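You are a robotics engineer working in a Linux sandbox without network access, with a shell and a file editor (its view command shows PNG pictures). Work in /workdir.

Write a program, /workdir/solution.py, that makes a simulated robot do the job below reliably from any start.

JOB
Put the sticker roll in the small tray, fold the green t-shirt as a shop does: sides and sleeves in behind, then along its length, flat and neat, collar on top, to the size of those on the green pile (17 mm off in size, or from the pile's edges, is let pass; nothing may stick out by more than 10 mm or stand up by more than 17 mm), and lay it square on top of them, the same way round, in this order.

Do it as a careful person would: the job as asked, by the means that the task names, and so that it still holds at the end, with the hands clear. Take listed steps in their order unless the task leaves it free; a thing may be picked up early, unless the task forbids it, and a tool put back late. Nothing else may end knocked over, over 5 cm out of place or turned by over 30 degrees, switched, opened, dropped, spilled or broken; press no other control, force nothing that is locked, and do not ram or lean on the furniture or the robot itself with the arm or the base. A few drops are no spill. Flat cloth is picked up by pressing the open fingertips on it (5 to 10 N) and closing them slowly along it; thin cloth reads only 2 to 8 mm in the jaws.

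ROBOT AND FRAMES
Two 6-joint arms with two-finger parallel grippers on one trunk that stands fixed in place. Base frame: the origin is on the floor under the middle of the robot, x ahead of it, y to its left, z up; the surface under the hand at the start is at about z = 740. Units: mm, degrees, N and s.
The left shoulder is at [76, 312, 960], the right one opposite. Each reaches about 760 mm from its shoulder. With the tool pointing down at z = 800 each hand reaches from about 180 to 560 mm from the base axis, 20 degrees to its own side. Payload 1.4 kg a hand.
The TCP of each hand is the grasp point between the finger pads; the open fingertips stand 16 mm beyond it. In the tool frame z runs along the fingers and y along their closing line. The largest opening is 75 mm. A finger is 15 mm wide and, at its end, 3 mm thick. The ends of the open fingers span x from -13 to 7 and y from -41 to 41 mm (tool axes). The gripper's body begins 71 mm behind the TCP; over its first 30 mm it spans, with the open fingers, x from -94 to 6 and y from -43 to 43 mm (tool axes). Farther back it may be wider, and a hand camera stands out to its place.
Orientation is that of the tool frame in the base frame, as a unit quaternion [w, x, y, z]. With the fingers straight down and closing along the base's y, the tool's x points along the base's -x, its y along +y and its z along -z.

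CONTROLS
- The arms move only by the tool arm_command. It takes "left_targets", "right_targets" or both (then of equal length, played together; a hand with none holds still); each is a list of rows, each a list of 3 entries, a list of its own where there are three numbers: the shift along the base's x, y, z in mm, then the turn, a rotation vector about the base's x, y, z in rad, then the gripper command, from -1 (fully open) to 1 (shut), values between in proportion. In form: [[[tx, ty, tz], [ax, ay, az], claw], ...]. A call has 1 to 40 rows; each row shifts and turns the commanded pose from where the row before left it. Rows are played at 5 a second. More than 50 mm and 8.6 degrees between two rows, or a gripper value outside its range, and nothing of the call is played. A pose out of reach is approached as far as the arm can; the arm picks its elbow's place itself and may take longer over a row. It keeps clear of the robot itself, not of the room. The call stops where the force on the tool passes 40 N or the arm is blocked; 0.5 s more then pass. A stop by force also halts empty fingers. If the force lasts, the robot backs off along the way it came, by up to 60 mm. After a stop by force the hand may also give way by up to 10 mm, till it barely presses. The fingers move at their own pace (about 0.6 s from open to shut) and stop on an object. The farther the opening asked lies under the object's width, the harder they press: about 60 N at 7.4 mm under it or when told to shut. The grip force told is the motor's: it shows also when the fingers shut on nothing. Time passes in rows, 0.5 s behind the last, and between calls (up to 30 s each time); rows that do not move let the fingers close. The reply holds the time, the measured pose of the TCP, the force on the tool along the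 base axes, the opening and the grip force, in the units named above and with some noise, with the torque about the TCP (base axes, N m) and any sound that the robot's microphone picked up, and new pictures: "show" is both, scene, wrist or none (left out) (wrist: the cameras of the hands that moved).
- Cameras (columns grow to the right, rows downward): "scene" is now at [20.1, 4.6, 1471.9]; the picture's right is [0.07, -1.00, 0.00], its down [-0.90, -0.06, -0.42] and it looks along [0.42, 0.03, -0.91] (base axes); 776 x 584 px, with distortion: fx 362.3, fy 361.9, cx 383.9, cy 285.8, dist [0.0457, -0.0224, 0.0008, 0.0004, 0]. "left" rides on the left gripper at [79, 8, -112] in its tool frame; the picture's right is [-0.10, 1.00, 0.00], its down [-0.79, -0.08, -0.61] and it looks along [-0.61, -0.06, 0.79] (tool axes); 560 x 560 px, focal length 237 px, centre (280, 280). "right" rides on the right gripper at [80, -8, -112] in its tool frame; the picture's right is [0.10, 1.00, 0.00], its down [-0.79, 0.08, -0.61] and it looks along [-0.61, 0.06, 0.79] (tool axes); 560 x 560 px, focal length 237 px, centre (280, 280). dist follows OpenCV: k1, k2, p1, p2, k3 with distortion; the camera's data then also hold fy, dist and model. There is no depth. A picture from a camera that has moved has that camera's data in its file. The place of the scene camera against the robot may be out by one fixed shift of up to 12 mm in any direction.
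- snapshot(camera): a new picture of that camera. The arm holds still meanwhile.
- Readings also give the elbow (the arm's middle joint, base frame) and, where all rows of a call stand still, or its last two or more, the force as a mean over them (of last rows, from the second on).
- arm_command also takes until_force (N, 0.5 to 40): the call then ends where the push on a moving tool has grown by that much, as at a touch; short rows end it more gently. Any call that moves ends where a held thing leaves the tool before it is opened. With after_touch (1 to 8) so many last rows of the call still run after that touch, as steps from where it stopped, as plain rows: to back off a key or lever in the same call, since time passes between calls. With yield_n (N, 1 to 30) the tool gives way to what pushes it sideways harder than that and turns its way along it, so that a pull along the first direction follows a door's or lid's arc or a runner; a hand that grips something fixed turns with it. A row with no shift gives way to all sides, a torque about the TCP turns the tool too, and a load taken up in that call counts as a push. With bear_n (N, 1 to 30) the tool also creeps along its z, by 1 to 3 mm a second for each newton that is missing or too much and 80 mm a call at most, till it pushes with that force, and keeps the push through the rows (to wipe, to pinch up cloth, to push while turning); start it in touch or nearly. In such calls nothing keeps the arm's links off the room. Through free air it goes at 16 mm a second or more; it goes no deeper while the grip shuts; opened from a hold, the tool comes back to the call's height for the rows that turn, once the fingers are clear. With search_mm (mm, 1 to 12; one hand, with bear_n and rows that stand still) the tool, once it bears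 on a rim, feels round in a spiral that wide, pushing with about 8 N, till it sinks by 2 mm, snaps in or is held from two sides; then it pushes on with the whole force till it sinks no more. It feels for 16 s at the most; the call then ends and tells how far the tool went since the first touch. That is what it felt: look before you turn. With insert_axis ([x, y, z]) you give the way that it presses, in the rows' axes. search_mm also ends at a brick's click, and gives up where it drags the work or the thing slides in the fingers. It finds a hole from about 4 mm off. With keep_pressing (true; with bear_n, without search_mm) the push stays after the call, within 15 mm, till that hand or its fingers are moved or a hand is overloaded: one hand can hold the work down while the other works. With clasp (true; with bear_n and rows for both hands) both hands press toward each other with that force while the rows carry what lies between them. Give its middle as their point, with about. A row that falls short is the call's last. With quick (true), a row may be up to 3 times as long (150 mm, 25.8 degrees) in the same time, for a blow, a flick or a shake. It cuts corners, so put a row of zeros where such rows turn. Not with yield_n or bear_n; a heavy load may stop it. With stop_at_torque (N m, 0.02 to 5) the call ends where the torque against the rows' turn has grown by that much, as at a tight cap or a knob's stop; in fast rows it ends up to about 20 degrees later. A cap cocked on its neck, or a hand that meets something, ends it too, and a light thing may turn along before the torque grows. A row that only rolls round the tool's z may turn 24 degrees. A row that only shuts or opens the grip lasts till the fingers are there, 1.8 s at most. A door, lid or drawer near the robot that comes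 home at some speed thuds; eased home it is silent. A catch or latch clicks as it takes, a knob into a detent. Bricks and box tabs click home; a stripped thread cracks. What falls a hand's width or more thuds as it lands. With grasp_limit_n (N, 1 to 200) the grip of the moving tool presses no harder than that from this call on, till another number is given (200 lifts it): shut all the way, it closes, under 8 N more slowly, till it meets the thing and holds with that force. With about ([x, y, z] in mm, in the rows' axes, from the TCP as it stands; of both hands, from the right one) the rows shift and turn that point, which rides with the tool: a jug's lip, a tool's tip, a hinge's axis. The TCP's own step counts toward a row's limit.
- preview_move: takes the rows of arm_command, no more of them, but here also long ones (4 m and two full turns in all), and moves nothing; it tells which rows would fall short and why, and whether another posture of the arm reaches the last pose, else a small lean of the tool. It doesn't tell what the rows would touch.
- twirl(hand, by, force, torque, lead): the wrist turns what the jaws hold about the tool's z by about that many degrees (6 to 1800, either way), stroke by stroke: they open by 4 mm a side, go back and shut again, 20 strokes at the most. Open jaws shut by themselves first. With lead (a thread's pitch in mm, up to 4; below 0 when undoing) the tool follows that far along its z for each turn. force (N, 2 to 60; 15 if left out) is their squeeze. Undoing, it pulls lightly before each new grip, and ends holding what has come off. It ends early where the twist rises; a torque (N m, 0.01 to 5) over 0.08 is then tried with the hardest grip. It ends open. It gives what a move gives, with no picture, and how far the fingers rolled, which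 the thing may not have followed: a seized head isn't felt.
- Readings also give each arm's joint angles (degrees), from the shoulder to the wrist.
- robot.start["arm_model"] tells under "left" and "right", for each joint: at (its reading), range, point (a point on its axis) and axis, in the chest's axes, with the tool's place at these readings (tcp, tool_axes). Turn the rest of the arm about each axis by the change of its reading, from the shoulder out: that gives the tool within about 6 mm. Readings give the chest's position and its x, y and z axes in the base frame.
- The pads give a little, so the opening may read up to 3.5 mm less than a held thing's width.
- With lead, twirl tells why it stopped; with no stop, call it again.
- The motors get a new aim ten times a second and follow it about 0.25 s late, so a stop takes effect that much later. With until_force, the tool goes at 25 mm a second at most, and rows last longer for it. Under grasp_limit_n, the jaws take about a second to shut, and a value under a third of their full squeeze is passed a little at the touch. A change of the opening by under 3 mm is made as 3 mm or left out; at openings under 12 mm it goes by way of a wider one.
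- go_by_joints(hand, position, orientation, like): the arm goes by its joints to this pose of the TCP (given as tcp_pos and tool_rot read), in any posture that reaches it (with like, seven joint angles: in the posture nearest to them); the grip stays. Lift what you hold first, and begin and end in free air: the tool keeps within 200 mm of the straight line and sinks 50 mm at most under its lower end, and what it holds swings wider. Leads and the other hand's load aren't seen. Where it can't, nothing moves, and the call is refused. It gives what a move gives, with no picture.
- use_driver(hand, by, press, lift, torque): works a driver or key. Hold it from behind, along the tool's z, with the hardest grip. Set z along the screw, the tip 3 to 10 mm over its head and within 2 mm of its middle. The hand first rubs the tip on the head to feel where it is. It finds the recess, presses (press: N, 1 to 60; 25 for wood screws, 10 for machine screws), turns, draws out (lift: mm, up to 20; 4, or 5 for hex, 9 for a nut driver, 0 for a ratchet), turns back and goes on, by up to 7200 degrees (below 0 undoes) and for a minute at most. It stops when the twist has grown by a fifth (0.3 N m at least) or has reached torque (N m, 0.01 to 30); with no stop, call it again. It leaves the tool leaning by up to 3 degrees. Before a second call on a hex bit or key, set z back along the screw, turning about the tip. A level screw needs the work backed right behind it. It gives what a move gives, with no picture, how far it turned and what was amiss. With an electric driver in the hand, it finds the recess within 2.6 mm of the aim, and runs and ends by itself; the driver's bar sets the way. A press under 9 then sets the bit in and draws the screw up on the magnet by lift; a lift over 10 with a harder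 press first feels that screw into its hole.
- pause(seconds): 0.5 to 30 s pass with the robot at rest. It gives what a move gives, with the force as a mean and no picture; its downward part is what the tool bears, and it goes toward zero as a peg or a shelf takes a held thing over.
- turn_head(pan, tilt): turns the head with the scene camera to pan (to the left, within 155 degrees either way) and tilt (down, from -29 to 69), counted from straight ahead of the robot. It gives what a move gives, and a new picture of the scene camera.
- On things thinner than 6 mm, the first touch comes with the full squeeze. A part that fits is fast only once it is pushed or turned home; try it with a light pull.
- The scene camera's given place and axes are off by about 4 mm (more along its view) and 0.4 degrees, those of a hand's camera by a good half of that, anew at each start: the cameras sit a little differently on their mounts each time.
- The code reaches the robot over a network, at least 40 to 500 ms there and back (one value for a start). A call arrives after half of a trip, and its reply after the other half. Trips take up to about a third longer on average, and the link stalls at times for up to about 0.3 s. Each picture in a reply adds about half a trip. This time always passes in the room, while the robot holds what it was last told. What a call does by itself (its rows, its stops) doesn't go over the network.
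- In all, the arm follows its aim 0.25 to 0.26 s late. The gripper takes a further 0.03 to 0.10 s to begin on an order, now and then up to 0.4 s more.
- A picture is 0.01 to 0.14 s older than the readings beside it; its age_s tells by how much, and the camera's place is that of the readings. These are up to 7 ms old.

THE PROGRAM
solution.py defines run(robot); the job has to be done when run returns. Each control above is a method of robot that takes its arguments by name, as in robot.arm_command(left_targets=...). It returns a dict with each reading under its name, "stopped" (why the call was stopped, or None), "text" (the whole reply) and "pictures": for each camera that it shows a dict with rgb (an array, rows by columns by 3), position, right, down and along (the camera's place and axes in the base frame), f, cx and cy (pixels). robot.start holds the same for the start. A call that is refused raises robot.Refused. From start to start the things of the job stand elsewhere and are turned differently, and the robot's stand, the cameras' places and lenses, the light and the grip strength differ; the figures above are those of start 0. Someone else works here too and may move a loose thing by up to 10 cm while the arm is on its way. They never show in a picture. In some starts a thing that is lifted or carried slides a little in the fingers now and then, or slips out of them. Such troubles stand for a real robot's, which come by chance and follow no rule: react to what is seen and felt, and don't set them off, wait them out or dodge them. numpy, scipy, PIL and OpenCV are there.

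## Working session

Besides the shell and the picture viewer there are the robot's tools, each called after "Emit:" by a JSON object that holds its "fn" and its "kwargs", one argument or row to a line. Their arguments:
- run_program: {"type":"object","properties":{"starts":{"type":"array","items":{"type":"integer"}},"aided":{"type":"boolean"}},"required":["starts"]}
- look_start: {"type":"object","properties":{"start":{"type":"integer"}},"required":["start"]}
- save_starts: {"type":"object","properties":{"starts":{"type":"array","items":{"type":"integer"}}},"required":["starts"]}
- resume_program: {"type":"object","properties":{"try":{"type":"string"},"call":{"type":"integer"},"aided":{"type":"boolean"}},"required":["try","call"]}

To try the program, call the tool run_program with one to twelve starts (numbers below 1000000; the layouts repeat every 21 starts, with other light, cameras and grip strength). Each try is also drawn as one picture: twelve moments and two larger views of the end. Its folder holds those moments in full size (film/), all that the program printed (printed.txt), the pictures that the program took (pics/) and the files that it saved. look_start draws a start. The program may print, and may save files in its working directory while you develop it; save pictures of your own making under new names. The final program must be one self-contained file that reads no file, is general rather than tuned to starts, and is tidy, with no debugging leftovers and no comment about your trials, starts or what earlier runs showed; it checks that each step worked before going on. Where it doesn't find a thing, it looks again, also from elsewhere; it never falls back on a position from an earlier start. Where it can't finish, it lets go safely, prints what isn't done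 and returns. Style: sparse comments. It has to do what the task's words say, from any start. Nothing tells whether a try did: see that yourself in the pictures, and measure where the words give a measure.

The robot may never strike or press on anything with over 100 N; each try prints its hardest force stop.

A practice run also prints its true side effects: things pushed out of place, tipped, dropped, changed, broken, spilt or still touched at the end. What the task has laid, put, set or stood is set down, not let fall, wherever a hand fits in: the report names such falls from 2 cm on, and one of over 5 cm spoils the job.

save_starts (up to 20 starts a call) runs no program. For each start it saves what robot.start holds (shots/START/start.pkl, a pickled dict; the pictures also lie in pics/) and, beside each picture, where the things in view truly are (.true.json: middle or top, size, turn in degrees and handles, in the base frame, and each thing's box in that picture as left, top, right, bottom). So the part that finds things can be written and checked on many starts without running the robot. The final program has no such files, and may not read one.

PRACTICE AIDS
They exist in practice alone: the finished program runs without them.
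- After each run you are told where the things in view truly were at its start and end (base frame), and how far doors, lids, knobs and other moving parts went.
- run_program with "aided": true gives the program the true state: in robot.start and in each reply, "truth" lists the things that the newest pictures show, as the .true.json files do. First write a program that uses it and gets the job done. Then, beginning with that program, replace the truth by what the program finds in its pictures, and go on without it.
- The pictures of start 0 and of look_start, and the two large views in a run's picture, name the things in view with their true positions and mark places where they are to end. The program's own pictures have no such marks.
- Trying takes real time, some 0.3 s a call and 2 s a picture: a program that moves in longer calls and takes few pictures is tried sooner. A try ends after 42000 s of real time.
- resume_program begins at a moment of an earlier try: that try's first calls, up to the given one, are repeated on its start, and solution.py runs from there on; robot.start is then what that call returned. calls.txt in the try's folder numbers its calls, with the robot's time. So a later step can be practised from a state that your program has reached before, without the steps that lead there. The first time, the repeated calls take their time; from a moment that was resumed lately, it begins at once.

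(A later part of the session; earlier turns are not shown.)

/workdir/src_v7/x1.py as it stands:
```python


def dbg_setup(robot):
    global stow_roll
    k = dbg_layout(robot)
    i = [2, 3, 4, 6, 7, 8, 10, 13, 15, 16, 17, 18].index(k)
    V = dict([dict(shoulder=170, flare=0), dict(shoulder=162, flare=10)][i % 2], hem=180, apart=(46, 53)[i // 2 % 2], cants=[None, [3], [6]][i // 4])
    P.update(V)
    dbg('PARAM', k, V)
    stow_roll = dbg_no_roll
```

```bash
cd /workdir; cat src/e_run.py src/x1.py src/dbg.py src/c_bot.py; cat mk.sh
```

```text
# ---------------------------------------------------------------- the job

def persist(step, arms, *args):
    for _ in range(3):
        try:
            return step(arms, *args)
        except Missed as e:
            print(f'Trying again: {e}.')
            arms.set_down()
    return step(arms, *args)


def run(robot):
    dbg_setup(robot)
    arms = Arms(robot)
    to_do = ['putting the roll in the tray', 'folding the sides in', 'folding the shirt onto the pile', 'smoothing it and putting the pile back']
    try:
        home = stow_roll(arms).pile.middle
        to_do.pop(0)
        shirt = persist(fold_first_side, arms)
        persist(fold_second_side, arms)
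        to_do.pop(0)
        pile = persist(fold_onto_pile, arms, home, shirt)
        to_do.pop(0)
        arms.park()
        dbg_end(arms, 'e')
        pat_down(arms, pile)
        dbg_end(arms, 'f')
        persist(push_back, arms, pile.middle, home)
        dbg_end(arms, 'h')
    except (Failed, robot.Refused) as e:
        print(f'Stopped: {e}. Not done: {", ".join(to_do)}.')
        arms.set_down()


def dbg_setup(robot):
    global stow_roll
    k = dbg_layout(robot)
    i = [1, 3, 4, 6, 7, 8, 9, 10, 13, 16, 17, 18].index(k)
    V = [dict(tent=(34, 34), tuft=76), dict(tent=(34, 48), tuft=78), dict(shoulder=169, first_top=89)][i % 3]
    P.update(V)
    LEVEL[0] = 2 if i < 2 else 1
    dbg('PARAM', k, V)
    stow_roll = dbg_no_roll

import time as _time, pickle as _pickle
_T0 = _time.time()
_LOG = open('log.txt', 'w')


def dbg(*a):
    print(*a, file=_LOG, flush=True)


def dbg_state(arms, rows, options):
    r = arms.now
    arms.calls = getattr(arms, 'calls', 0) + 1
    dbg(' t%.1f w%.0f n%d' % (r['time_s'], _time.time() - _T0, len(next(iter(rows.values())))), *['%s %s F%s w%.1f' % (s[0].upper(), arms.pose(s)[0].round().astype(int).tolist(), np.round(r.get(s + '_mean force', r[s + '_contact_force'])).astype(int).tolist(), r[s + '_gripper_width']) for s in rows], dbg_lean({s: arms.pose(s) for s in rows}), r['stopped'] or '', [l[:150] for l in r['text'].split('\n') if 'short' in l or 'sound' in l or 'heard' in l] or '')


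def dbg_truth(arms, tag):
    for t in arms.now.get('truth', []):
        if t['name'] == 'green t-shirt':
            dbg('TRUTH', tag, 'top', t['top_z'], 'c', t['centre'], 'own', np.array(t['own_corners']).astype(int).tolist(), 'neck', t['neck'], 'corners', np.array(t['corners'])[:, :2].astype(int).tolist())


def dbg_pic(name, cam):
    if 'rgb' in cam:
        cv2.imwrite(name + '.png', cam['rgb'][:, :, ::-1])
        import json
        json.dump({k: np.asarray(v).tolist() for k, v in cam.items() if k != 'rgb'}, open(name + '.json', 'w'))


LEVEL = [1]


def dbg_no_roll(arms):
    scene = arms.look(Scene)
    keep_off(arms, scene.pile, scene.tray)
    return scene


def dbg_pics(arms, name, cams=('left', 'right', 'scene'), level=1):
    for c in cams if level <= LEVEL[0] else ():
        dbg_pic(name + '_' + c, arms.now['pictures'].get(c) or arms.picture(c))

_LAYOUTS = [[449, 51], [427, -12], [405, 5], [415, 85], [439, 47], [435, 8], [444, 15], [416, 119], [455, 59], [422, -74], [417, 49], [438, -67], [437, 29], [421, 31], [487, -137], [447, 44], [419, 39], [438, 66], [412, 42], [427, 90]]


def dbg_layout(robot):
    for t in robot.start.get('truth', []):
        if t['name'] == 'green t-shirt':
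            return int(np.argmin(np.linalg.norm(np.array(_LAYOUTS) - t['centre'][:2], axis=1)))
    return -1



def dbg_strip(arms, sh, tag):
    I = lambda a: np.round(a).astype(int).tolist()
    extra = ''
    for t in arms.robot.snapshot(camera='scene').get('truth', arms.now.get('truth', [])):
        if t['name'] == 'green t-shirt':
            extra = 'own %s neck %s top %s' % ([I(sh.local(c)) for c in t['own_corners']], I(sh.local(t['neck'])), t['top_z'])
    dbg('STRIP', tag, 'at', I(sh.point(225, 0)[:2]), round(heading(sh.u)), [I([sh.edge_at(s, -1), sh.edge_at(s, 1)]) for s in (30, 120, 210, 300, 380)], 'spot', I(sh.local(sh.spot)), 'len', round(sh.length), extra)


def dbg_end(arms, tag):
    I = lambda a: np.round(a).astype(int).tolist()
    if tag == 'h' and TAG[0] != 'g':
        return
    arms.park()
    TAG[0] = tag
    r = arms.robot.snapshot(camera='scene')
    dbg_pic('end_' + tag, r['pictures']['scene'])
    T = r.get('truth', arms.now.get('truth', []))
    piles = [t for t in T if t['name'].startswith('folded')]
    if not piles:
        return dbg('END no truth')
    p = max(piles, key=lambda t: t['centre'][2])
    h = wrap(p['yaw'] + 90)
    loc = lambda c: I([(at(c, 0) - at(p['centre'], 0)) @ way(h), (at(c, 0) - at(p['centre'], 0)) @ way(h + 90)])
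    for t in T:
        if t['name'] == 'green t-shirt':
            dbg('END top', t['top_z'], sorted([loc(c) for c in t['corners']], key=lambda c: (c[0] > 0, c[1])), 'own', [loc(c) for c in t['own_corners']], 'neck', loc(t['neck']), 'centre', loc(t['centre']), tag, 'pile', I(p['centre'][:2]), round(h))


def dbg_lean(poses):
    return [(s[0], round(heading(R[:, 0])), round(np.degrees(np.arcsin(-R[2, 0]))), round(np.degrees(np.arcsin(R[2, 1])))) for s, (_, R) in poses.items()]


def dbg_fake(shirt, x, y, half):
    import copy
    f = copy.copy(shirt)
    f.origin, f.u, f.v = vec(x, y, 0), way(8), way(98)
    f.half = half
    f.edge_at = lambda s, sign, reach=12: sign * half
    f.top_at = lambda t: 428
    return f

TAG = ['']


def dbg_sides(arms, pile):
    m = pile.middle
    arms.travel({'right': (at(m - 150 * pile.v, 900), tool(heading(-pile.v), 30))}, opening=75)
    arms.move({'right': (at(m - 150 * pile.v, 790), tool(heading(-pile.v), 45))}, show='wrist', rest=1)
    dbg_pics(arms, 'side', ['right'])
    arms.park(['right'])
    arms.travel({'left': (at(m + 170 * pile.v - 60 * pile.u, 900), tool(heading(pile.v) + 20, 30))}, opening=75)
    arms.move({'left': (at(m + 160 * pile.v - 60 * pile.u, 790), tool(heading(pile.v) + 20, 45))}, show='wrist', rest=1)
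    dbg_pics(arms, 'side', ['left'])
    arms.park(['left'])


def dbg_off(poses, wanted):
    off = {s[0]: np.degrees(R.T @ turn_between(R, wanted[s])).round().astype(int).tolist() for s, (_, R) in poses.items()}
    if TAG[0] == 'd' and max(max(map(abs, o)) for o in off.values()) > 2:
        dbg('    off', off, [p.round().astype(int).tolist() for p, _ in poses.values()])


def dbg_packet(arms, pile, tag):
    I = lambda a: np.round(a).astype(int).tolist()
    loc = lambda c: I([(at(c, 0) - at(pile.middle, 0)) @ pile.u, (at(c, 0) - at(pile.middle, 0)) @ pile.v])
    for t in arms.now.get('truth', []):
        if t['name'] == 'green t-shirt':
            dbg('PACK', tag, 'top', t['top_z'], sorted([loc(c) for c in t['corners']], key=lambda c: (c[0] > 0, c[1])), 'own', [loc(c) for c in t['own_corners']], 'neck', loc(t['neck']))


def dbg_roll(arms, tag):
    dbg('RT', tag, [(t['name'][:7], t['centre'], t['tilt']) for t in arms.now.get('truth', []) if t['name'] in ('sticker roll', 'small tray')])


def dbg_flap(arms, origin, inward, sign):
    loc = lambda p: (int((p - origin) @ inward), int(p[2] - TABLE))
    for t in arms.now.get('truth', []):
        if t['name'] == 'green t-shirt':
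            o = np.array(t['own_corners'])
            hem, top = SIDES[::-sign]
            dbg('FLAP', TAG[0], 'top', loc(arms.pose(top)[0]), 'sleeve', loc(o[2 if sign < 0 else 3]), 'far', loc(o[3 if sign < 0 else 2]), '| hem', loc(arms.pose(hem)[0]), loc(o[1 if sign < 0 else 0]), 'far', loc(o[0 if sign < 0 else 1]))


def dbg_only_sides(arms, near, shirt):
    TAG[0] = 'c'
    dbg_strip(arms, see_shirt(arms, way(8), CLOTH + 5), 'strip')
    raise Failed('test')


# ---------------------------------------------------------------- moving

GAZES = (0, 60), (0, 60), (-15, 62), (15, 62), (0, 50), (0, 68)


def claw(mm):
    return float(np.clip(1 - mm / 37.5, -1, 1))


def trailing(side, lag, before, after, gain=1.0):
    """The angles by which friction keeps the joints behind their command after a move, and what that makes at the fingertips."""
    J = joint_motions(side, *after)
    motion = np.linalg.lstsq(J, np.r_[after[0] - before[0], turn_between(after[1], before[1])], rcond=None)[0]
    lag = np.clip(lag + gain * motion, -FRICTION, FRICTION)
    return lag, J @ lag


def homeward(side, tip):
    """The orientation with the fingers down and the camera toward the shoulder."""
    return tool(heading(SHOULDER[side] - tip))


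class Arms:
    """Moves the fingertips in the scene camera's frame, allowing for each arm's last measured error."""

    def __init__(self, robot):
        self.robot = robot
        self.now = robot.start
        self.grip = {s: 1.0 if self.now[s + '_gripper_force'] > 20 else claw(self.width(s)) for s in SIDES}
        self.calibration = Calibration()
        self.blocks = {}
        self.gaze = None
        self.aim = {s: self.read(s) for s in SIDES}
        self.lag = {s: np.zeros(6) for s in SIDES}

    def width(self, side):
        return self.now[side + '_gripper_width']

    def read(self, side):
        w, x, y, z = self.now[side + '_tool_rot']
        R = Rotation.from_quat([x, y, z, w]).as_matrix()
        return np.array(self.now[side + '_tcp_pos']) + TIP * R[:, 2], R

    def pose(self, side):
        tip, R = self.read(side)
        error = self.calibration.error(side, tip, R)
        return tip + error[:3], spin(error[3:]) @ R

    def camera(self, side):
        """The hand camera's newest picture, with its true place."""
        tip, R = self.read(side)
        return moved(self.now['pictures'].get(side) or self.picture(side), tip, self.calibration.error(side, tip, R, True))

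    def fit(self, tips, wanted, before=None, **options):
        errors = {s: self.calibration.error(s, tips[s], (before or wanted)[s]) for s in tips}
        return fit_hands(tips, wanted, errors, self.blocks.values(), before, **options)

    def ground(self, p, margin):
        """Height of the tallest thing within this margin of the place."""
        return max([TABLE] + [top[2] for top, u, length, width in self.blocks.values()
                              if abs((p - top) @ u) < length / 2 + margin and abs((p - top) @ np.cross(UP, u)) < width / 2 + margin])

    def play(self, rows, **options):
        """Plays the rows and tells how many of them were completed."""
        count = len(next(iter(rows.values())))
        show = options.pop('show', None)
        for i in range(0, count, 40):
            extra = {'show': show} if show and i + 40 >= count else {}
            self.now = self.robot.arm_command(**{s + '_targets': r[i:i + 40] for s, r in rows.items()}, **options, **extra)
            cut = self.now['stopped'] or ''.join(re.findall(r'out of reach.*', self.now['text']))
            for s, part in rows.items():
                for shift, turn, self.grip[s] in part[i:i + 40]:
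                    tip, R = self.aim[s]
                    self.aim[s] = tip + shift + TIP * (spin(turn) @ R - R)[:, 2], spin(turn) @ R
                    self.lag[s] = trailing(s, self.lag[s], (tip, R), self.aim[s])[0]
                if cut:
                    self.lag[s] = np.zeros(6)
                    self.recall(s)
            if cut:
                dbg_state(self, rows, options)
                return i + int((re.findall(r'row (\d+)', cut) or [1])[0]) - 1
        dbg_state(self, rows, options)
        return count

    def recall(self, side):
        """Reckons the commanded pose from the reading, where the robot has changed it by itself."""
        seen = self.read(side)
        self.aim[side] = as_read(*seen, -joint_motions(side, *seen) @ self.lag[side])

    def rows(self, route, step, turn, opening):
        """Rows through the poses of the route, and the number of rows up to each pose."""
        state, lag, reached, ends = dict(self.aim), dict(self.lag), {s: self.read(s) for s in SIDES}, []
        rows = {s: [] for s in route[0]}
        for poses in route:
            legs = {}
            for s, pose in poses.items():
                goal = as_read(*pose, self.calibration.error(s, *pose))
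                lag[s], lead = trailing(s, lag[s], reached[s], goal, 4)
                (tip0, R0), (tip, R) = state[s], as_read(*goal, -lead)
                state[s], reached[s] = (tip, R), goal
                legs[s] = tip - TIP * R[:, 2] - tip0 + TIP * R0[:, 2], turn_between(R, R0)
            n = int(max(max(np.linalg.norm(d) / step, np.degrees(np.linalg.norm(r)) / turn) for d, r in legs.values())) + 1
            for s, (d, r) in legs.items():
                rows[s] += [[(d / n).tolist(), (r / n).tolist(), self.grip[s] if opening is None else claw(opening)]] * n
            ends.append(len(rows[s]))
        return rows, ends

    def carry(self, stations, step=45.0, turn=8.0, opening=None, level=False, rest=0, **options):
        """stations: for each one the fingertips' places and the orientations wanted there."""
        for spare in (8, 13, 19, 26):
            before, route = {s: self.pose(s)[1] for s in stations[0][0]}, []
            for tips, wanted in stations:
                poses, lack = self.fit(tips, wanted, before, level=level, spare=spare)
                if lack > 0:
                    dbg('  lack %.1f' % lack, spare, {s: t.round() for s, t in tips.items()})
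                dbg_off(poses, wanted)
                before = {s: R for s, (_, R) in poses.items()}
                route.append(poses)
            rows, ends = self.rows(route, step, turn, opening)
            preview = self.robot.preview_move(**{s + '_targets': r[:40] for s, r in rows.items()})['text']
            if spare < 26 and 'fall short' in preview:
                dbg('  preview', spare, preview[:260])
                continue
            rows = {s: r + [[[0, 0, 0], [0, 0, 0], r[-1][2]]] * rest for s, r in rows.items()}
            done = self.play(rows, **options)
            dbg('    miss', [(self.pose(s)[0] - p).round().astype(int).tolist() for s, (p, _) in route[-1].items()])
            if done >= ends[-1] or 'until_force' in options:
                return
            if 'force' in (self.now['stopped'] or ''):
                raise Failed('a hand met something on its way')
            stations = [station for station, end in zip(stations, ends) if end > done]
        raise Failed('a place is out of reach')

    def move(self, poses, **options):
        self.carry([({s: p for s, (p, _) in poses.items()}, {s: R for s, (_, R) in poses.items()})], **options)

    def trace(self, side, tips, R, **options):
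        self.carry([({side: tip}, {side: R}) for tip in tips], **options)

    def travel(self, poses, **options):
        """Through free air, the wrists turning the way that their joints allow."""
        legs = {}
        for s, (tip, R) in poses.items():
            tip0, R0 = self.pose(s)
            legs[s] = tip0, tip, turn_between(homeward(s, tip0).T @ R0, np.eye(3)), turn_between(homeward(s, tip).T @ R, np.eye(3))
        n = int(max(max(np.linalg.norm(b - a) / 88, np.degrees(np.linalg.norm(q - p)) / 22) for a, b, p, q in legs.values())) + 1
        stations = []
        for f in np.arange(1, n + 1) / n:
            tips = {s: a + (b - a) * f for s, (a, b, _, _) in legs.items()}
            stations.append((tips, {s: homeward(s, tips[s]) @ spin(p + (q - p) * f) for s, (_, _, p, q) in legs.items()}))
        self.carry(stations, **options)

    def nudge(self, motions, openings, **options):
        """Moves the command of each hand by a shift of its fingertips and a turn, in one row for each opening."""
        rows = {}
        for s, m in motions.items():
            m = np.r_[m, 0, 0, 0][:6] / len(openings)
            shift = m[:3] - TIP * np.cross(m[3:], self.read(s)[1][:, 2])
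            rows[s] = [[shift.tolist(), m[3:].tolist(), claw(mm)] for mm in openings]
        self.play(rows, **options)

    def fingers(self, sides, openings, **options):
        self.nudge({s: np.zeros(3) for s in sides}, openings, **options)

    def picture(self, camera):
        return self.robot.snapshot(camera=camera)['pictures'][camera]

    def locate(self, side, measure):
        """Improves the calibration by what the hand's camera shows; tells whether the landmark was seen."""
        tip, R = self.read(side)
        found = measure(self.now['pictures'].get(side) or self.picture(side), tip, self.calibration.error(side, tip, R, True))
        if found:
            self.calibration.add(side, tip, R, *found)
        return bool(found)

    def touched(self, side, z):
        """Improves the calibration by the known height of what the fingertips bear on."""
        tip, R = self.read(side)
        for _ in range(3):
            self.calibration.add(side, tip, R, np.eye(6)[2:3], vec(z - tip[2]), False)

    def park(self, sides=SIDES):
        goal = {s: vec(230, 520 * np.sign(SHOULDER[s][1]), 930) for s in sides}
        sides = [s for s in sides if np.linalg.norm(self.pose(s)[0] - goal[s]) > 40]
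        if not sides:
            return
        now = {s: self.pose(s) for s in sides}
        if any(tip[2] < 860 for tip, _ in now.values()):
            self.move({s: (at(tip + 40 * unit(at(SHOULDER[s] - tip, 0)) * (tip[0] > 420), max(tip[2], 880)), R) for s, (tip, R) in now.items()})
        if len(now) == 2 and np.linalg.norm(now['left'][0] - now['right'][0]) < 300:
            self.move({s: (self.pose(s)[0] + way(90) * 90 * np.sign(SHOULDER[s][1]), self.pose(s)[1]) for s in sides})
        self.travel({s: (goal[s], tool(180 + 10 * np.sign(goal[s][1]))) for s in sides})

    def look(self, find):
        """What `find` makes of a picture of the scene camera with the arms aside, from other directions too if need be."""
        self.park()
        for pan, tilt in GAZES:
            if (pan, tilt) != self.gaze:
                self.now, self.gaze = self.robot.turn_head(pan=pan, tilt=tilt), (pan, tilt)
            try:
                cam = self.picture('scene')
                dbg_pic('map' + TAG[0], cam)
                return find(cam)
            except Failed as e:
                dbg('LOOK failed', e)
                trouble = e
        raise trouble

    def set_down(self):
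        """Lowers what the hands hold, lets it go and takes them away."""
        holding = {s: self.pose(s) for s in SIDES if self.grip[s] > 0.9 and self.width(s) > 1}
        try:
            if holding:
                drop = max(0, min(tip[2] - self.ground(tip, 30) - 25 for tip, _ in holding.values()))
                self.move({s: (tip - drop * UP, R) for s, (tip, R) in holding.items()}, step=15)
        except (Failed, self.robot.Refused) as e:
            print(f'Could not lower the hands all the way: {e}.')
        self.fingers(SIDES, [70], grasp_limit_n=200)
        self.park()
#!/bin/bash
cd /workdir/src; cat a_geo.py dbg.py b_see.py c_bot.py c_roll.py d_cloth.py e_run.py "$@" > /workdir/solution.py && python3 -m py_compile /workdir/solution.py
```

```bash
cd /workdir; cat src/b_see.py
```

```text
# ---------------------------------------------------------------- seeing

GRID = vec(120, -760)
GRID_SHAPE = (760, 1420)


def top_view(cam, z, corner=GRID, shape=GRID_SHAPE):
    """The picture as it falls on the level plane at z, 1 mm a pixel; rows are x, columns y."""
    P = np.empty((*shape, 3), np.float32)
    P[..., 0] = corner[0] + np.arange(shape[0])[:, None]
    P[..., 1] = corner[1] + np.arange(shape[1])
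    P[..., 2] = z
    uv = project(cam, P)
    return cv2.remap(np.ascontiguousarray(cam['rgb']), uv[..., 0], uv[..., 1], cv2.INTER_CUBIC)


def disc(r):
    return cv2.getStructuringElement(cv2.MORPH_ELLIPSE, (2 * r + 1, 2 * r + 1))


def grow(mask, r):
    op = cv2.dilate if r > 0 else cv2.erode
    return op(mask.astype(np.uint8), disc(abs(r))).astype(bool)


def opened(mask, r):
    return grow(grow(mask, -r), r)


def filled(mask):
    out = np.zeros(mask.shape, np.uint8)
    cv2.drawContours(out, cv2.findContours(mask.astype(np.uint8), cv2.RETR_EXTERNAL, cv2.CHAIN_APPROX_NONE)[0], -1, 1, -1)
    return out.astype(bool)


def hull(mask):
    return cv2.fillConvexPoly(np.zeros(mask.shape, np.uint8), cv2.convexHull(cv2.findNonZero(mask.astype(np.uint8))), 1).astype(bool)


def blobs(mask, least):
    n, labels, stats, _ = cv2.connectedComponentsWithStats(mask.astype(np.uint8), connectivity=4)
    order = sorted(range(1, n), key=lambda i: -stats[i, cv2.CC_STAT_AREA])
    return [labels == i for i in order if stats[i, cv2.CC_STAT_AREA] >= least]


def largest(mask, least, name):
    found = blobs(mask, least)
    if not found:
        raise Failed(f'{name} does not show')
    return filled(found[0])


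def points(mask):
    return np.argwhere(mask) + GRID


def outline(mask):
    return points(mask & ~grow(mask, -1))


class Colours:
    def __init__(self, rgb, blur=0.7):
        r, g, b = cv2.split(cv2.GaussianBlur(rgb.astype(np.float32), (0, 0), blur))
        self.light = (r + g + b) / 3
        self.hue = (g - r) / (g + r + 20)
        self.green = (self.hue > 0.09) & (g > 1.04 * b)
        self.wood = (self.hue < -0.075) & (r > 1.25 * b) & (g < 0.84 * r)
        self.gold = (g - b) * ((g > 0.8 * r) & (r > 0.85 * g))
        self.blue = (b > 1.17 * r + 5) & (b > g)

    def cloth(self):
        """Green cloth, its edge taken half way between its colour and the table's."""
        core = opened(self.green, 2)
        if core.sum() < 200:
            return core
        around = grow(core, 12) & self.wood
        outside = np.median(self.hue[around]) if around.any() else -0.15
        return grow(core, 3) & (self.hue > (np.median(self.hue[core]) + outside) / 2) & (core | grow(self.wood, 6))


class Layout:
    """The green things on the table, from a picture of the scene camera."""

    def __init__(self, cam, z=CLOTH):
        self.cam = cam
        self.z = z
        self.rgb = top_view(cam, z)
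        self.colours = Colours(self.rgb, 1.0)
        green = filled(self.colours.cloth())
        near_wood = grow(opened(self.colours.wood, 3), 8)
        self.parts = []
        for core in blobs(opened(green, 8), 12000):
            part = green & grow(core, 14)
            if (near_wood & part & ~grow(part, -1)).sum() > 250:
                self.parts.append(part)

    def nearest(self, p):
        if not self.parts:
            raise Failed('no green cloth is in view')
        return min(self.parts, key=lambda m: np.linalg.norm(points(m)[::20].mean(0) - p[:2]))

    def table(self):
        """Distance field of the table's top."""
        top = grow(grow(self.colours.wood | self.colours.green, 5), -5)
        return distance_field(largest(opened(top, 10), 100000, 'the table'))

    def emblem(self, part):
        """Middle of the yellow spot on the chest, if it shows."""
        gold = self.colours.gold * grow(hull(part), -10) * ~grow(self.colours.wood, 3)
        smooth = cv2.GaussianBlur(gold, (0, 0), 7)
        dbg('  emblem %.0f' % smooth.max())
        if smooth.max() < 24:
            return None
        return points(grow(smooth > 0.9 * smooth.max(), 18) & (gold > 0.6 * smooth.max())).mean(0)


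def vacated(cam, mask, z):
    """Whether bare table shows where this cloth was lying."""
    colours = Colours(top_view(cam, z))
    table = colours.wood & grow(mask, 60)
    bare = table & (colours.light > 0.6 * np.median(colours.light[table])) & (colours.hue < 0.7 * np.median(colours.hue[table]))
    dbg('  bare', (opened(bare, 2) & grow(mask, -8)).sum())
    return (opened(bare, 2) & grow(mask, -8)).sum() > 1200


def distance_field(mask):
    m = mask.astype(np.uint8)
    d = cv2.distanceTransform(1 - m, cv2.DIST_L2, 5) - cv2.distanceTransform(m, cv2.DIST_L2, 5)
    return cv2.GaussianBlur(d - 0.5 * np.sign(d), (0, 0), 1.5)


def sample(field, P):
    return ndi.map_coordinates(field, (P[:, :2] - GRID).T, output=float, order=1, mode='nearest')


def cloth_edge(cam):
    """Pixels where green cloth borders on the table."""
    c = Colours(cam['rgb'])
    cloth = c.cloth()
    edge = cloth & ~grow(cloth, -1) & grow(opened(c.wood, 2), 4)
    edge[:3], edge[-3:], edge[:, :3], edge[:, -3:] = False, False, False, False
    v, u = np.nonzero(edge)
    gv, gu = np.gradient(cv2.GaussianBlur(cloth.astype(np.float32), (0, 0), 1.5))
    n = np.stack([gu[v, u], gv[v, u]], 1)
    return np.stack([u, v], 1) - 0.5 * n / (np.linalg.norm(n, axis=1, keepdims=True) + 1e-9)


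def moved(cam, pivot, x):
    R = spin(x[3:])
    return dict(cam, position=pivot + x[:3] + R @ (cam['position'] - pivot), **{k: R @ cam[k] for k in ('right', 'down', 'along')})


def fit_outline(cam, pivot, guess, field, z, thick):
    """The hand's error that lays its camera's cloth edges on the known outline, as equations M @ error = y."""
    uv = cloth_edge(cam)
    view = rays(cam, uv[::max(1, len(uv) // 900)]) if len(uv) > 100 else None
    scale = np.repeat([10.0, np.radians(3)], 3)

    def ground(x):
        eye = moved(cam, pivot, x)['position']
        P = onto(eye, view @ spin(x[3:]).T, z)
        return P, P - eye

    x = np.array(guess, float)
    for gate in (28, 12, 5) if view is not None else ():
        P, sight = ground(x)
        far = np.linalg.norm(sight, axis=1)
        use = (np.abs(sample(field, P)) < gate * np.maximum(1, far / 300)) & (far < 480)
        if thick:
            # Seen across the cloth, a thick edge hides the table behind it.
            use &= sample(field, P + 4 * sight / -sight[:, 2:]) - sample(field, P) < 1.5
        if use.sum() < 80:
            return None
        weight = 1 / np.maximum(1, (far[use] / 220) ** 2)
        fit = least_squares(lambda y: np.r_[sample(field, ground((y - 10) * scale)[0][use]) * weight, 0.5 * gate * (y - 10 - guess / scale)],
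                            x / scale + 10, diff_step=1e-3, loss='cauchy', f_scale=gate / 4, max_nfev=20)
        x = (fit.x - 10) * scale
    if view is None:
        return None
    misfit = np.median(np.abs(fit.fun[:-6]))
    dbg('  outline', x[:3].round(1), np.degrees(x[3:]).round(1), 'step', (x - guess)[:3].round(1), 'n', use.sum(), 'misfit %.2f' % misfit)
    if misfit > 1.5 or np.abs((x - guess) / scale).max() > 3.2:
        return None
    M = np.linalg.qr(fit.jac[:-6] / scale, mode='r') / (20 if thick else 5)
    return M, M @ x


class Print:
    """The print on a shirt, as the scene camera sees it on the plane at z."""

    def __init__(self, cam, part, z):
        red = top_view(cam, z)[..., 0].astype(np.float32)
        inner = grow(part, -12)
        ink = inner & (red > np.median(red[inner]) + 50)
        if ink.sum() < 300:
            raise Failed('the print on a shirt does not show')
        near = grow(ink, 14) & inner
        cells = np.argwhere(near)
        (i0, j0), (i1, j1) = cells.min(0), cells.max(0) + 1
        self.patch = np.where(near, red, np.median(red[inner]))[i0:i1, j0:j1].astype(np.float32)
        self.corner = GRID + (i0, j0)
        self.middle = at(points(ink).mean(0), z)

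    def offset(self, cam, reach):
        """How far from its known place the print appears in this picture, if it shows."""
        shape = np.add(self.patch.shape, 2 * reach)
        red = top_view(cam, self.middle[2], self.corner - reach, shape)[..., 0].astype(np.float32)
        score = cv2.matchTemplate(red, self.patch, cv2.TM_CCOEFF_NORMED)
        best = np.unravel_index(score.argmax(), score.shape)
        dbg('  print', np.subtract(best, reach), 'score %.2f' % score.max())
        if score.max() < 0.7:
            return None
        return at(np.subtract(ndi.center_of_mass(np.maximum(score - score.max() + 0.05, 0)), reach), 0)

    def fit(self, cam, pivot, guess, sigma):
        """The line of sight to the print, as equations M @ error = y."""
        cam = moved(cam, pivot, guess)
        offset = self.offset(cam, 35)
        if offset is None:
            return None
        sight = unit(self.middle - cam['position'])
        across = (np.eye(3) - np.outer(sight, sight)) / sigma
        M = across @ np.c_[np.eye(3), np.cross(np.eye(3), self.middle - pivot).T]
        return M, M @ guess - across @ offset


def fit_line(s, t):
    """t = a + b s, without heed to strays."""
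    if len(s) < 20:
        raise Failed('an edge of the cloth does not show')
    keep = np.ones(len(s), bool)
    for _ in range(4):
        b, a = np.polyfit(s[keep], t[keep], 1)
        err = np.abs(t - a - b * s)
        keep = err < max(1.5, 2.5 * np.median(err))
    return a, b


class Shirt:
    """Frame on the lying shirt: s runs from the hem to the collar, t across, to the left of that."""

    def __init__(self, layout, part, along=None):
        self.mask, self.table = part, layout.table()
        self.field, self.z = distance_field(part), layout.z
        self.print = Print(layout.cam, part, layout.z)
        edge = outline(part)
        self.spot = layout.emblem(part)
        if self.spot is None:
            raise Failed("the shirt's print does not show")
        middle = points(part)[::10].mean(0)
        angle = heading(self.spot - middle) if along is None else heading(along)
        # The hem and the sides of the lower body give the direction.
        lower = edge[(edge - middle) @ way(angle)[:2] < 20]
        tries = angle + np.arange(-25, 25, 0.5)
        angle = max(tries, key=lambda a: sum((np.bincount(((lower @ way(a + k)[:2] + 2000) / 3).astype(int)) ** 2).sum()
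                                             for k in (0, 90)))
        for _ in range(2):
            self.u = way(angle)
            self.v = way(angle + 90)
            s, t = (edge - middle) @ self.u[:2], (edge - middle) @ self.v[:2]
            start, self.length = np.percentile(s, 2), s.max()
            body = (s > start + 15) & (s < start + 0.5 * (self.length - start))
            mid = (t[body].min() + t[body].max()) / 2
            lines = [fit_line(s[body & half], t[body & half]) for half in (t < mid, t > mid)]
            angle += np.degrees(np.mean([b for _, b in lines]))
        hem = np.median(s[(s < start + 15) & (np.abs(t - mid) < 70)])
        centre = np.mean([a + b * hem for a, b in lines])
        self.origin = at(middle, 0) + self.u * hem + self.v * centre
        self.length -= hem
        self.s, self.t = s - hem, t - centre
        self.half = (lines[1][0] - lines[0][0] + (lines[1][1] - lines[0][1]) * (hem + 100)) / 2

    def point(self, s, t, z=CLOTH):
        return at(self.origin + self.u * s + self.v * t, z)

    def local(self, p):
        d = at(p, 0) - self.origin
        return d @ self.u, d @ self.v

    def edge_at(self, s, sign, reach=12):
        """t of the right (sign -1) or left (+1) edge at s."""
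        t = self.t[np.abs(self.s - s) < reach] * sign
        return sign * np.median(t[t > t.max() - 12])

    def top_at(self, t):
        return self.s[np.abs(self.t - t) < 3].max()


class Stack:
    """The uppermost folded shirt of a pile: middle, direction of the collar, width and length."""

    def __init__(self, cam, near, z=PILE_TOP - 4):
        layout = Layout(cam, z)
        part = layout.nearest(near)
        self.whole = part
        light = layout.colours.light
        bright = part & (light > 0.76 * np.median(light[part & layout.colours.green]))
        self.mask = largest(opened(bright, 5), 5000, 'the top of the pile')
        self.print = Print(cam, self.mask, z)
        self.spot = layout.emblem(self.mask)
        if self.spot is None:
            raise Failed('the print on the pile does not show')
        white = points(grow(self.mask, -8) & (layout.colours.hue < 0.06))
        white = white[np.abs(np.linalg.norm(white - self.spot, axis=1) - 67) < 43]
        if len(white) < 300:
            raise Failed('the lettering on the pile does not show')
        edge = outline(self.mask)
        angle = heading(self.spot - white.mean(0))
        angle = max(angle + np.arange(-25, 25, 0.5), key=lambda a: sum(
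            (np.bincount(((edge @ way(a + k)[:2] + 2000) / 5).astype(int)) ** 2).sum() for k in (0, 90)))
        middle = edge.mean(0)
        for _ in range(2):
            self.u, self.v = way(angle), way(angle + 90)
            s, t = (edge - middle) @ self.u[:2], (edge - middle) @ self.v[:2]
            body = (s > s.min() + 25) & (s < s.max() - 50)
            sides = [fit_line(s[body & half], t[body & half]) for half in (t < 0, t > 0)]
            foot = (s < s.min() + 25) & (np.abs(t) < 65)
            fold = fit_line(t[foot], s[foot])
            angle += np.degrees(sides[0][1] + sides[1][1] - fold[1]) / 3
        self.width = sides[1][0] - sides[0][0]
        self.length = s.max() - fold[0]
        if abs(self.width - PILE_WIDTH) > 50 or abs(self.length - PILE_LENGTH) > 50:
            raise Failed('the outline of the pile does not show')
        self.middle = at(middle, z) + self.u * ((s.max() + fold[0]) / 2 + 4) + self.v * ((sides[0][0] + sides[1][0]) / 2 + 2)

    def local(self, p):
        d = p[..., :2] - self.middle[:2]
        return d @ self.u[:2], d @ self.v[:2]


def skyline(s, t):
    """The farthest s for each millimetre of t from -150 to 150."""
    line = np.full(301, -200.0)
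    np.maximum.at(line, np.clip(np.round(t).astype(int), -150, 150) + 150, s)
    return line


def collar_on(cam, pile, shirt):
    """How far from the pile's middle the collar of the shirt on it ends."""
    chest = Layout(cam, pile.middle[2] + 24)
    spot = chest.emblem(chest.nearest(pile.middle))
    if spot is None:
        raise Failed("the shirt's print does not show on the pile")
    spot = pile.local(spot)
    end = spot[0] + shirt.length - shirt.local(shirt.spot)[0]
    layout = Layout(cam, pile.middle[2] + 8)
    seen = skyline(*pile.local(points(layout.nearest(pile.middle))))
    under = skyline(*pile.local(onto(cam['position'], np.insert(points(pile.whole), 2, pile.middle[2], 1) - cam['position'], layout.z)))
    d = points(shirt.mask) - shirt.origin[:2]
    own = skyline(d @ shirt.u[:2] - shirt.length, d @ shirt.v[:2])[80:221]

    def misfit(place):
        s, t = place
        span = slice(80 + t, 221 + t)
        return np.minimum(np.abs(np.maximum(own + s - np.arange(-70, 71) * t / 200, under[span]) - seen[span]), 10).mean() + ((s - end) / 25) ** 2 + ((t - 1.4 * spot[1]) / 30) ** 2

    s, t = min(((end + s, t) for s in range(-20, 21, 2) for t in range(-70, 71, 2)), key=misfit)
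    return (end - 8 + s) / 2


def shoulders_on(cam, pile):
    """Right and left edge of the uppermost layer near the collar, in the pile's frame."""
    s, t = np.mgrid[20:100, -150:151]
    uv = project(cam, at(pile.middle, PILE_TOP + 15) + s[..., None] * pile.u + t[..., None] * pile.v)
    colours = Colours(cv2.remap(np.ascontiguousarray(cam['rgb']), uv[..., 0], uv[..., 1], cv2.INTER_CUBIC), 1.0)
    cloth = colours.cloth()[25:60]
    if cloth.mean() < 0.3:
        raise Failed('the shirt does not show on the pile')
    # The camera sees the left edge from its side, where it lies in shade.
    lit = cloth & (colours.light[25:60] > 0.8 * np.median(colours.light[colours.green]))
    return np.percentile(-49 - np.argmin(cloth[:, 100::-1], 1), 10), np.percentile(55 + np.argmin(lit[:, 200:], 1), 60)
```

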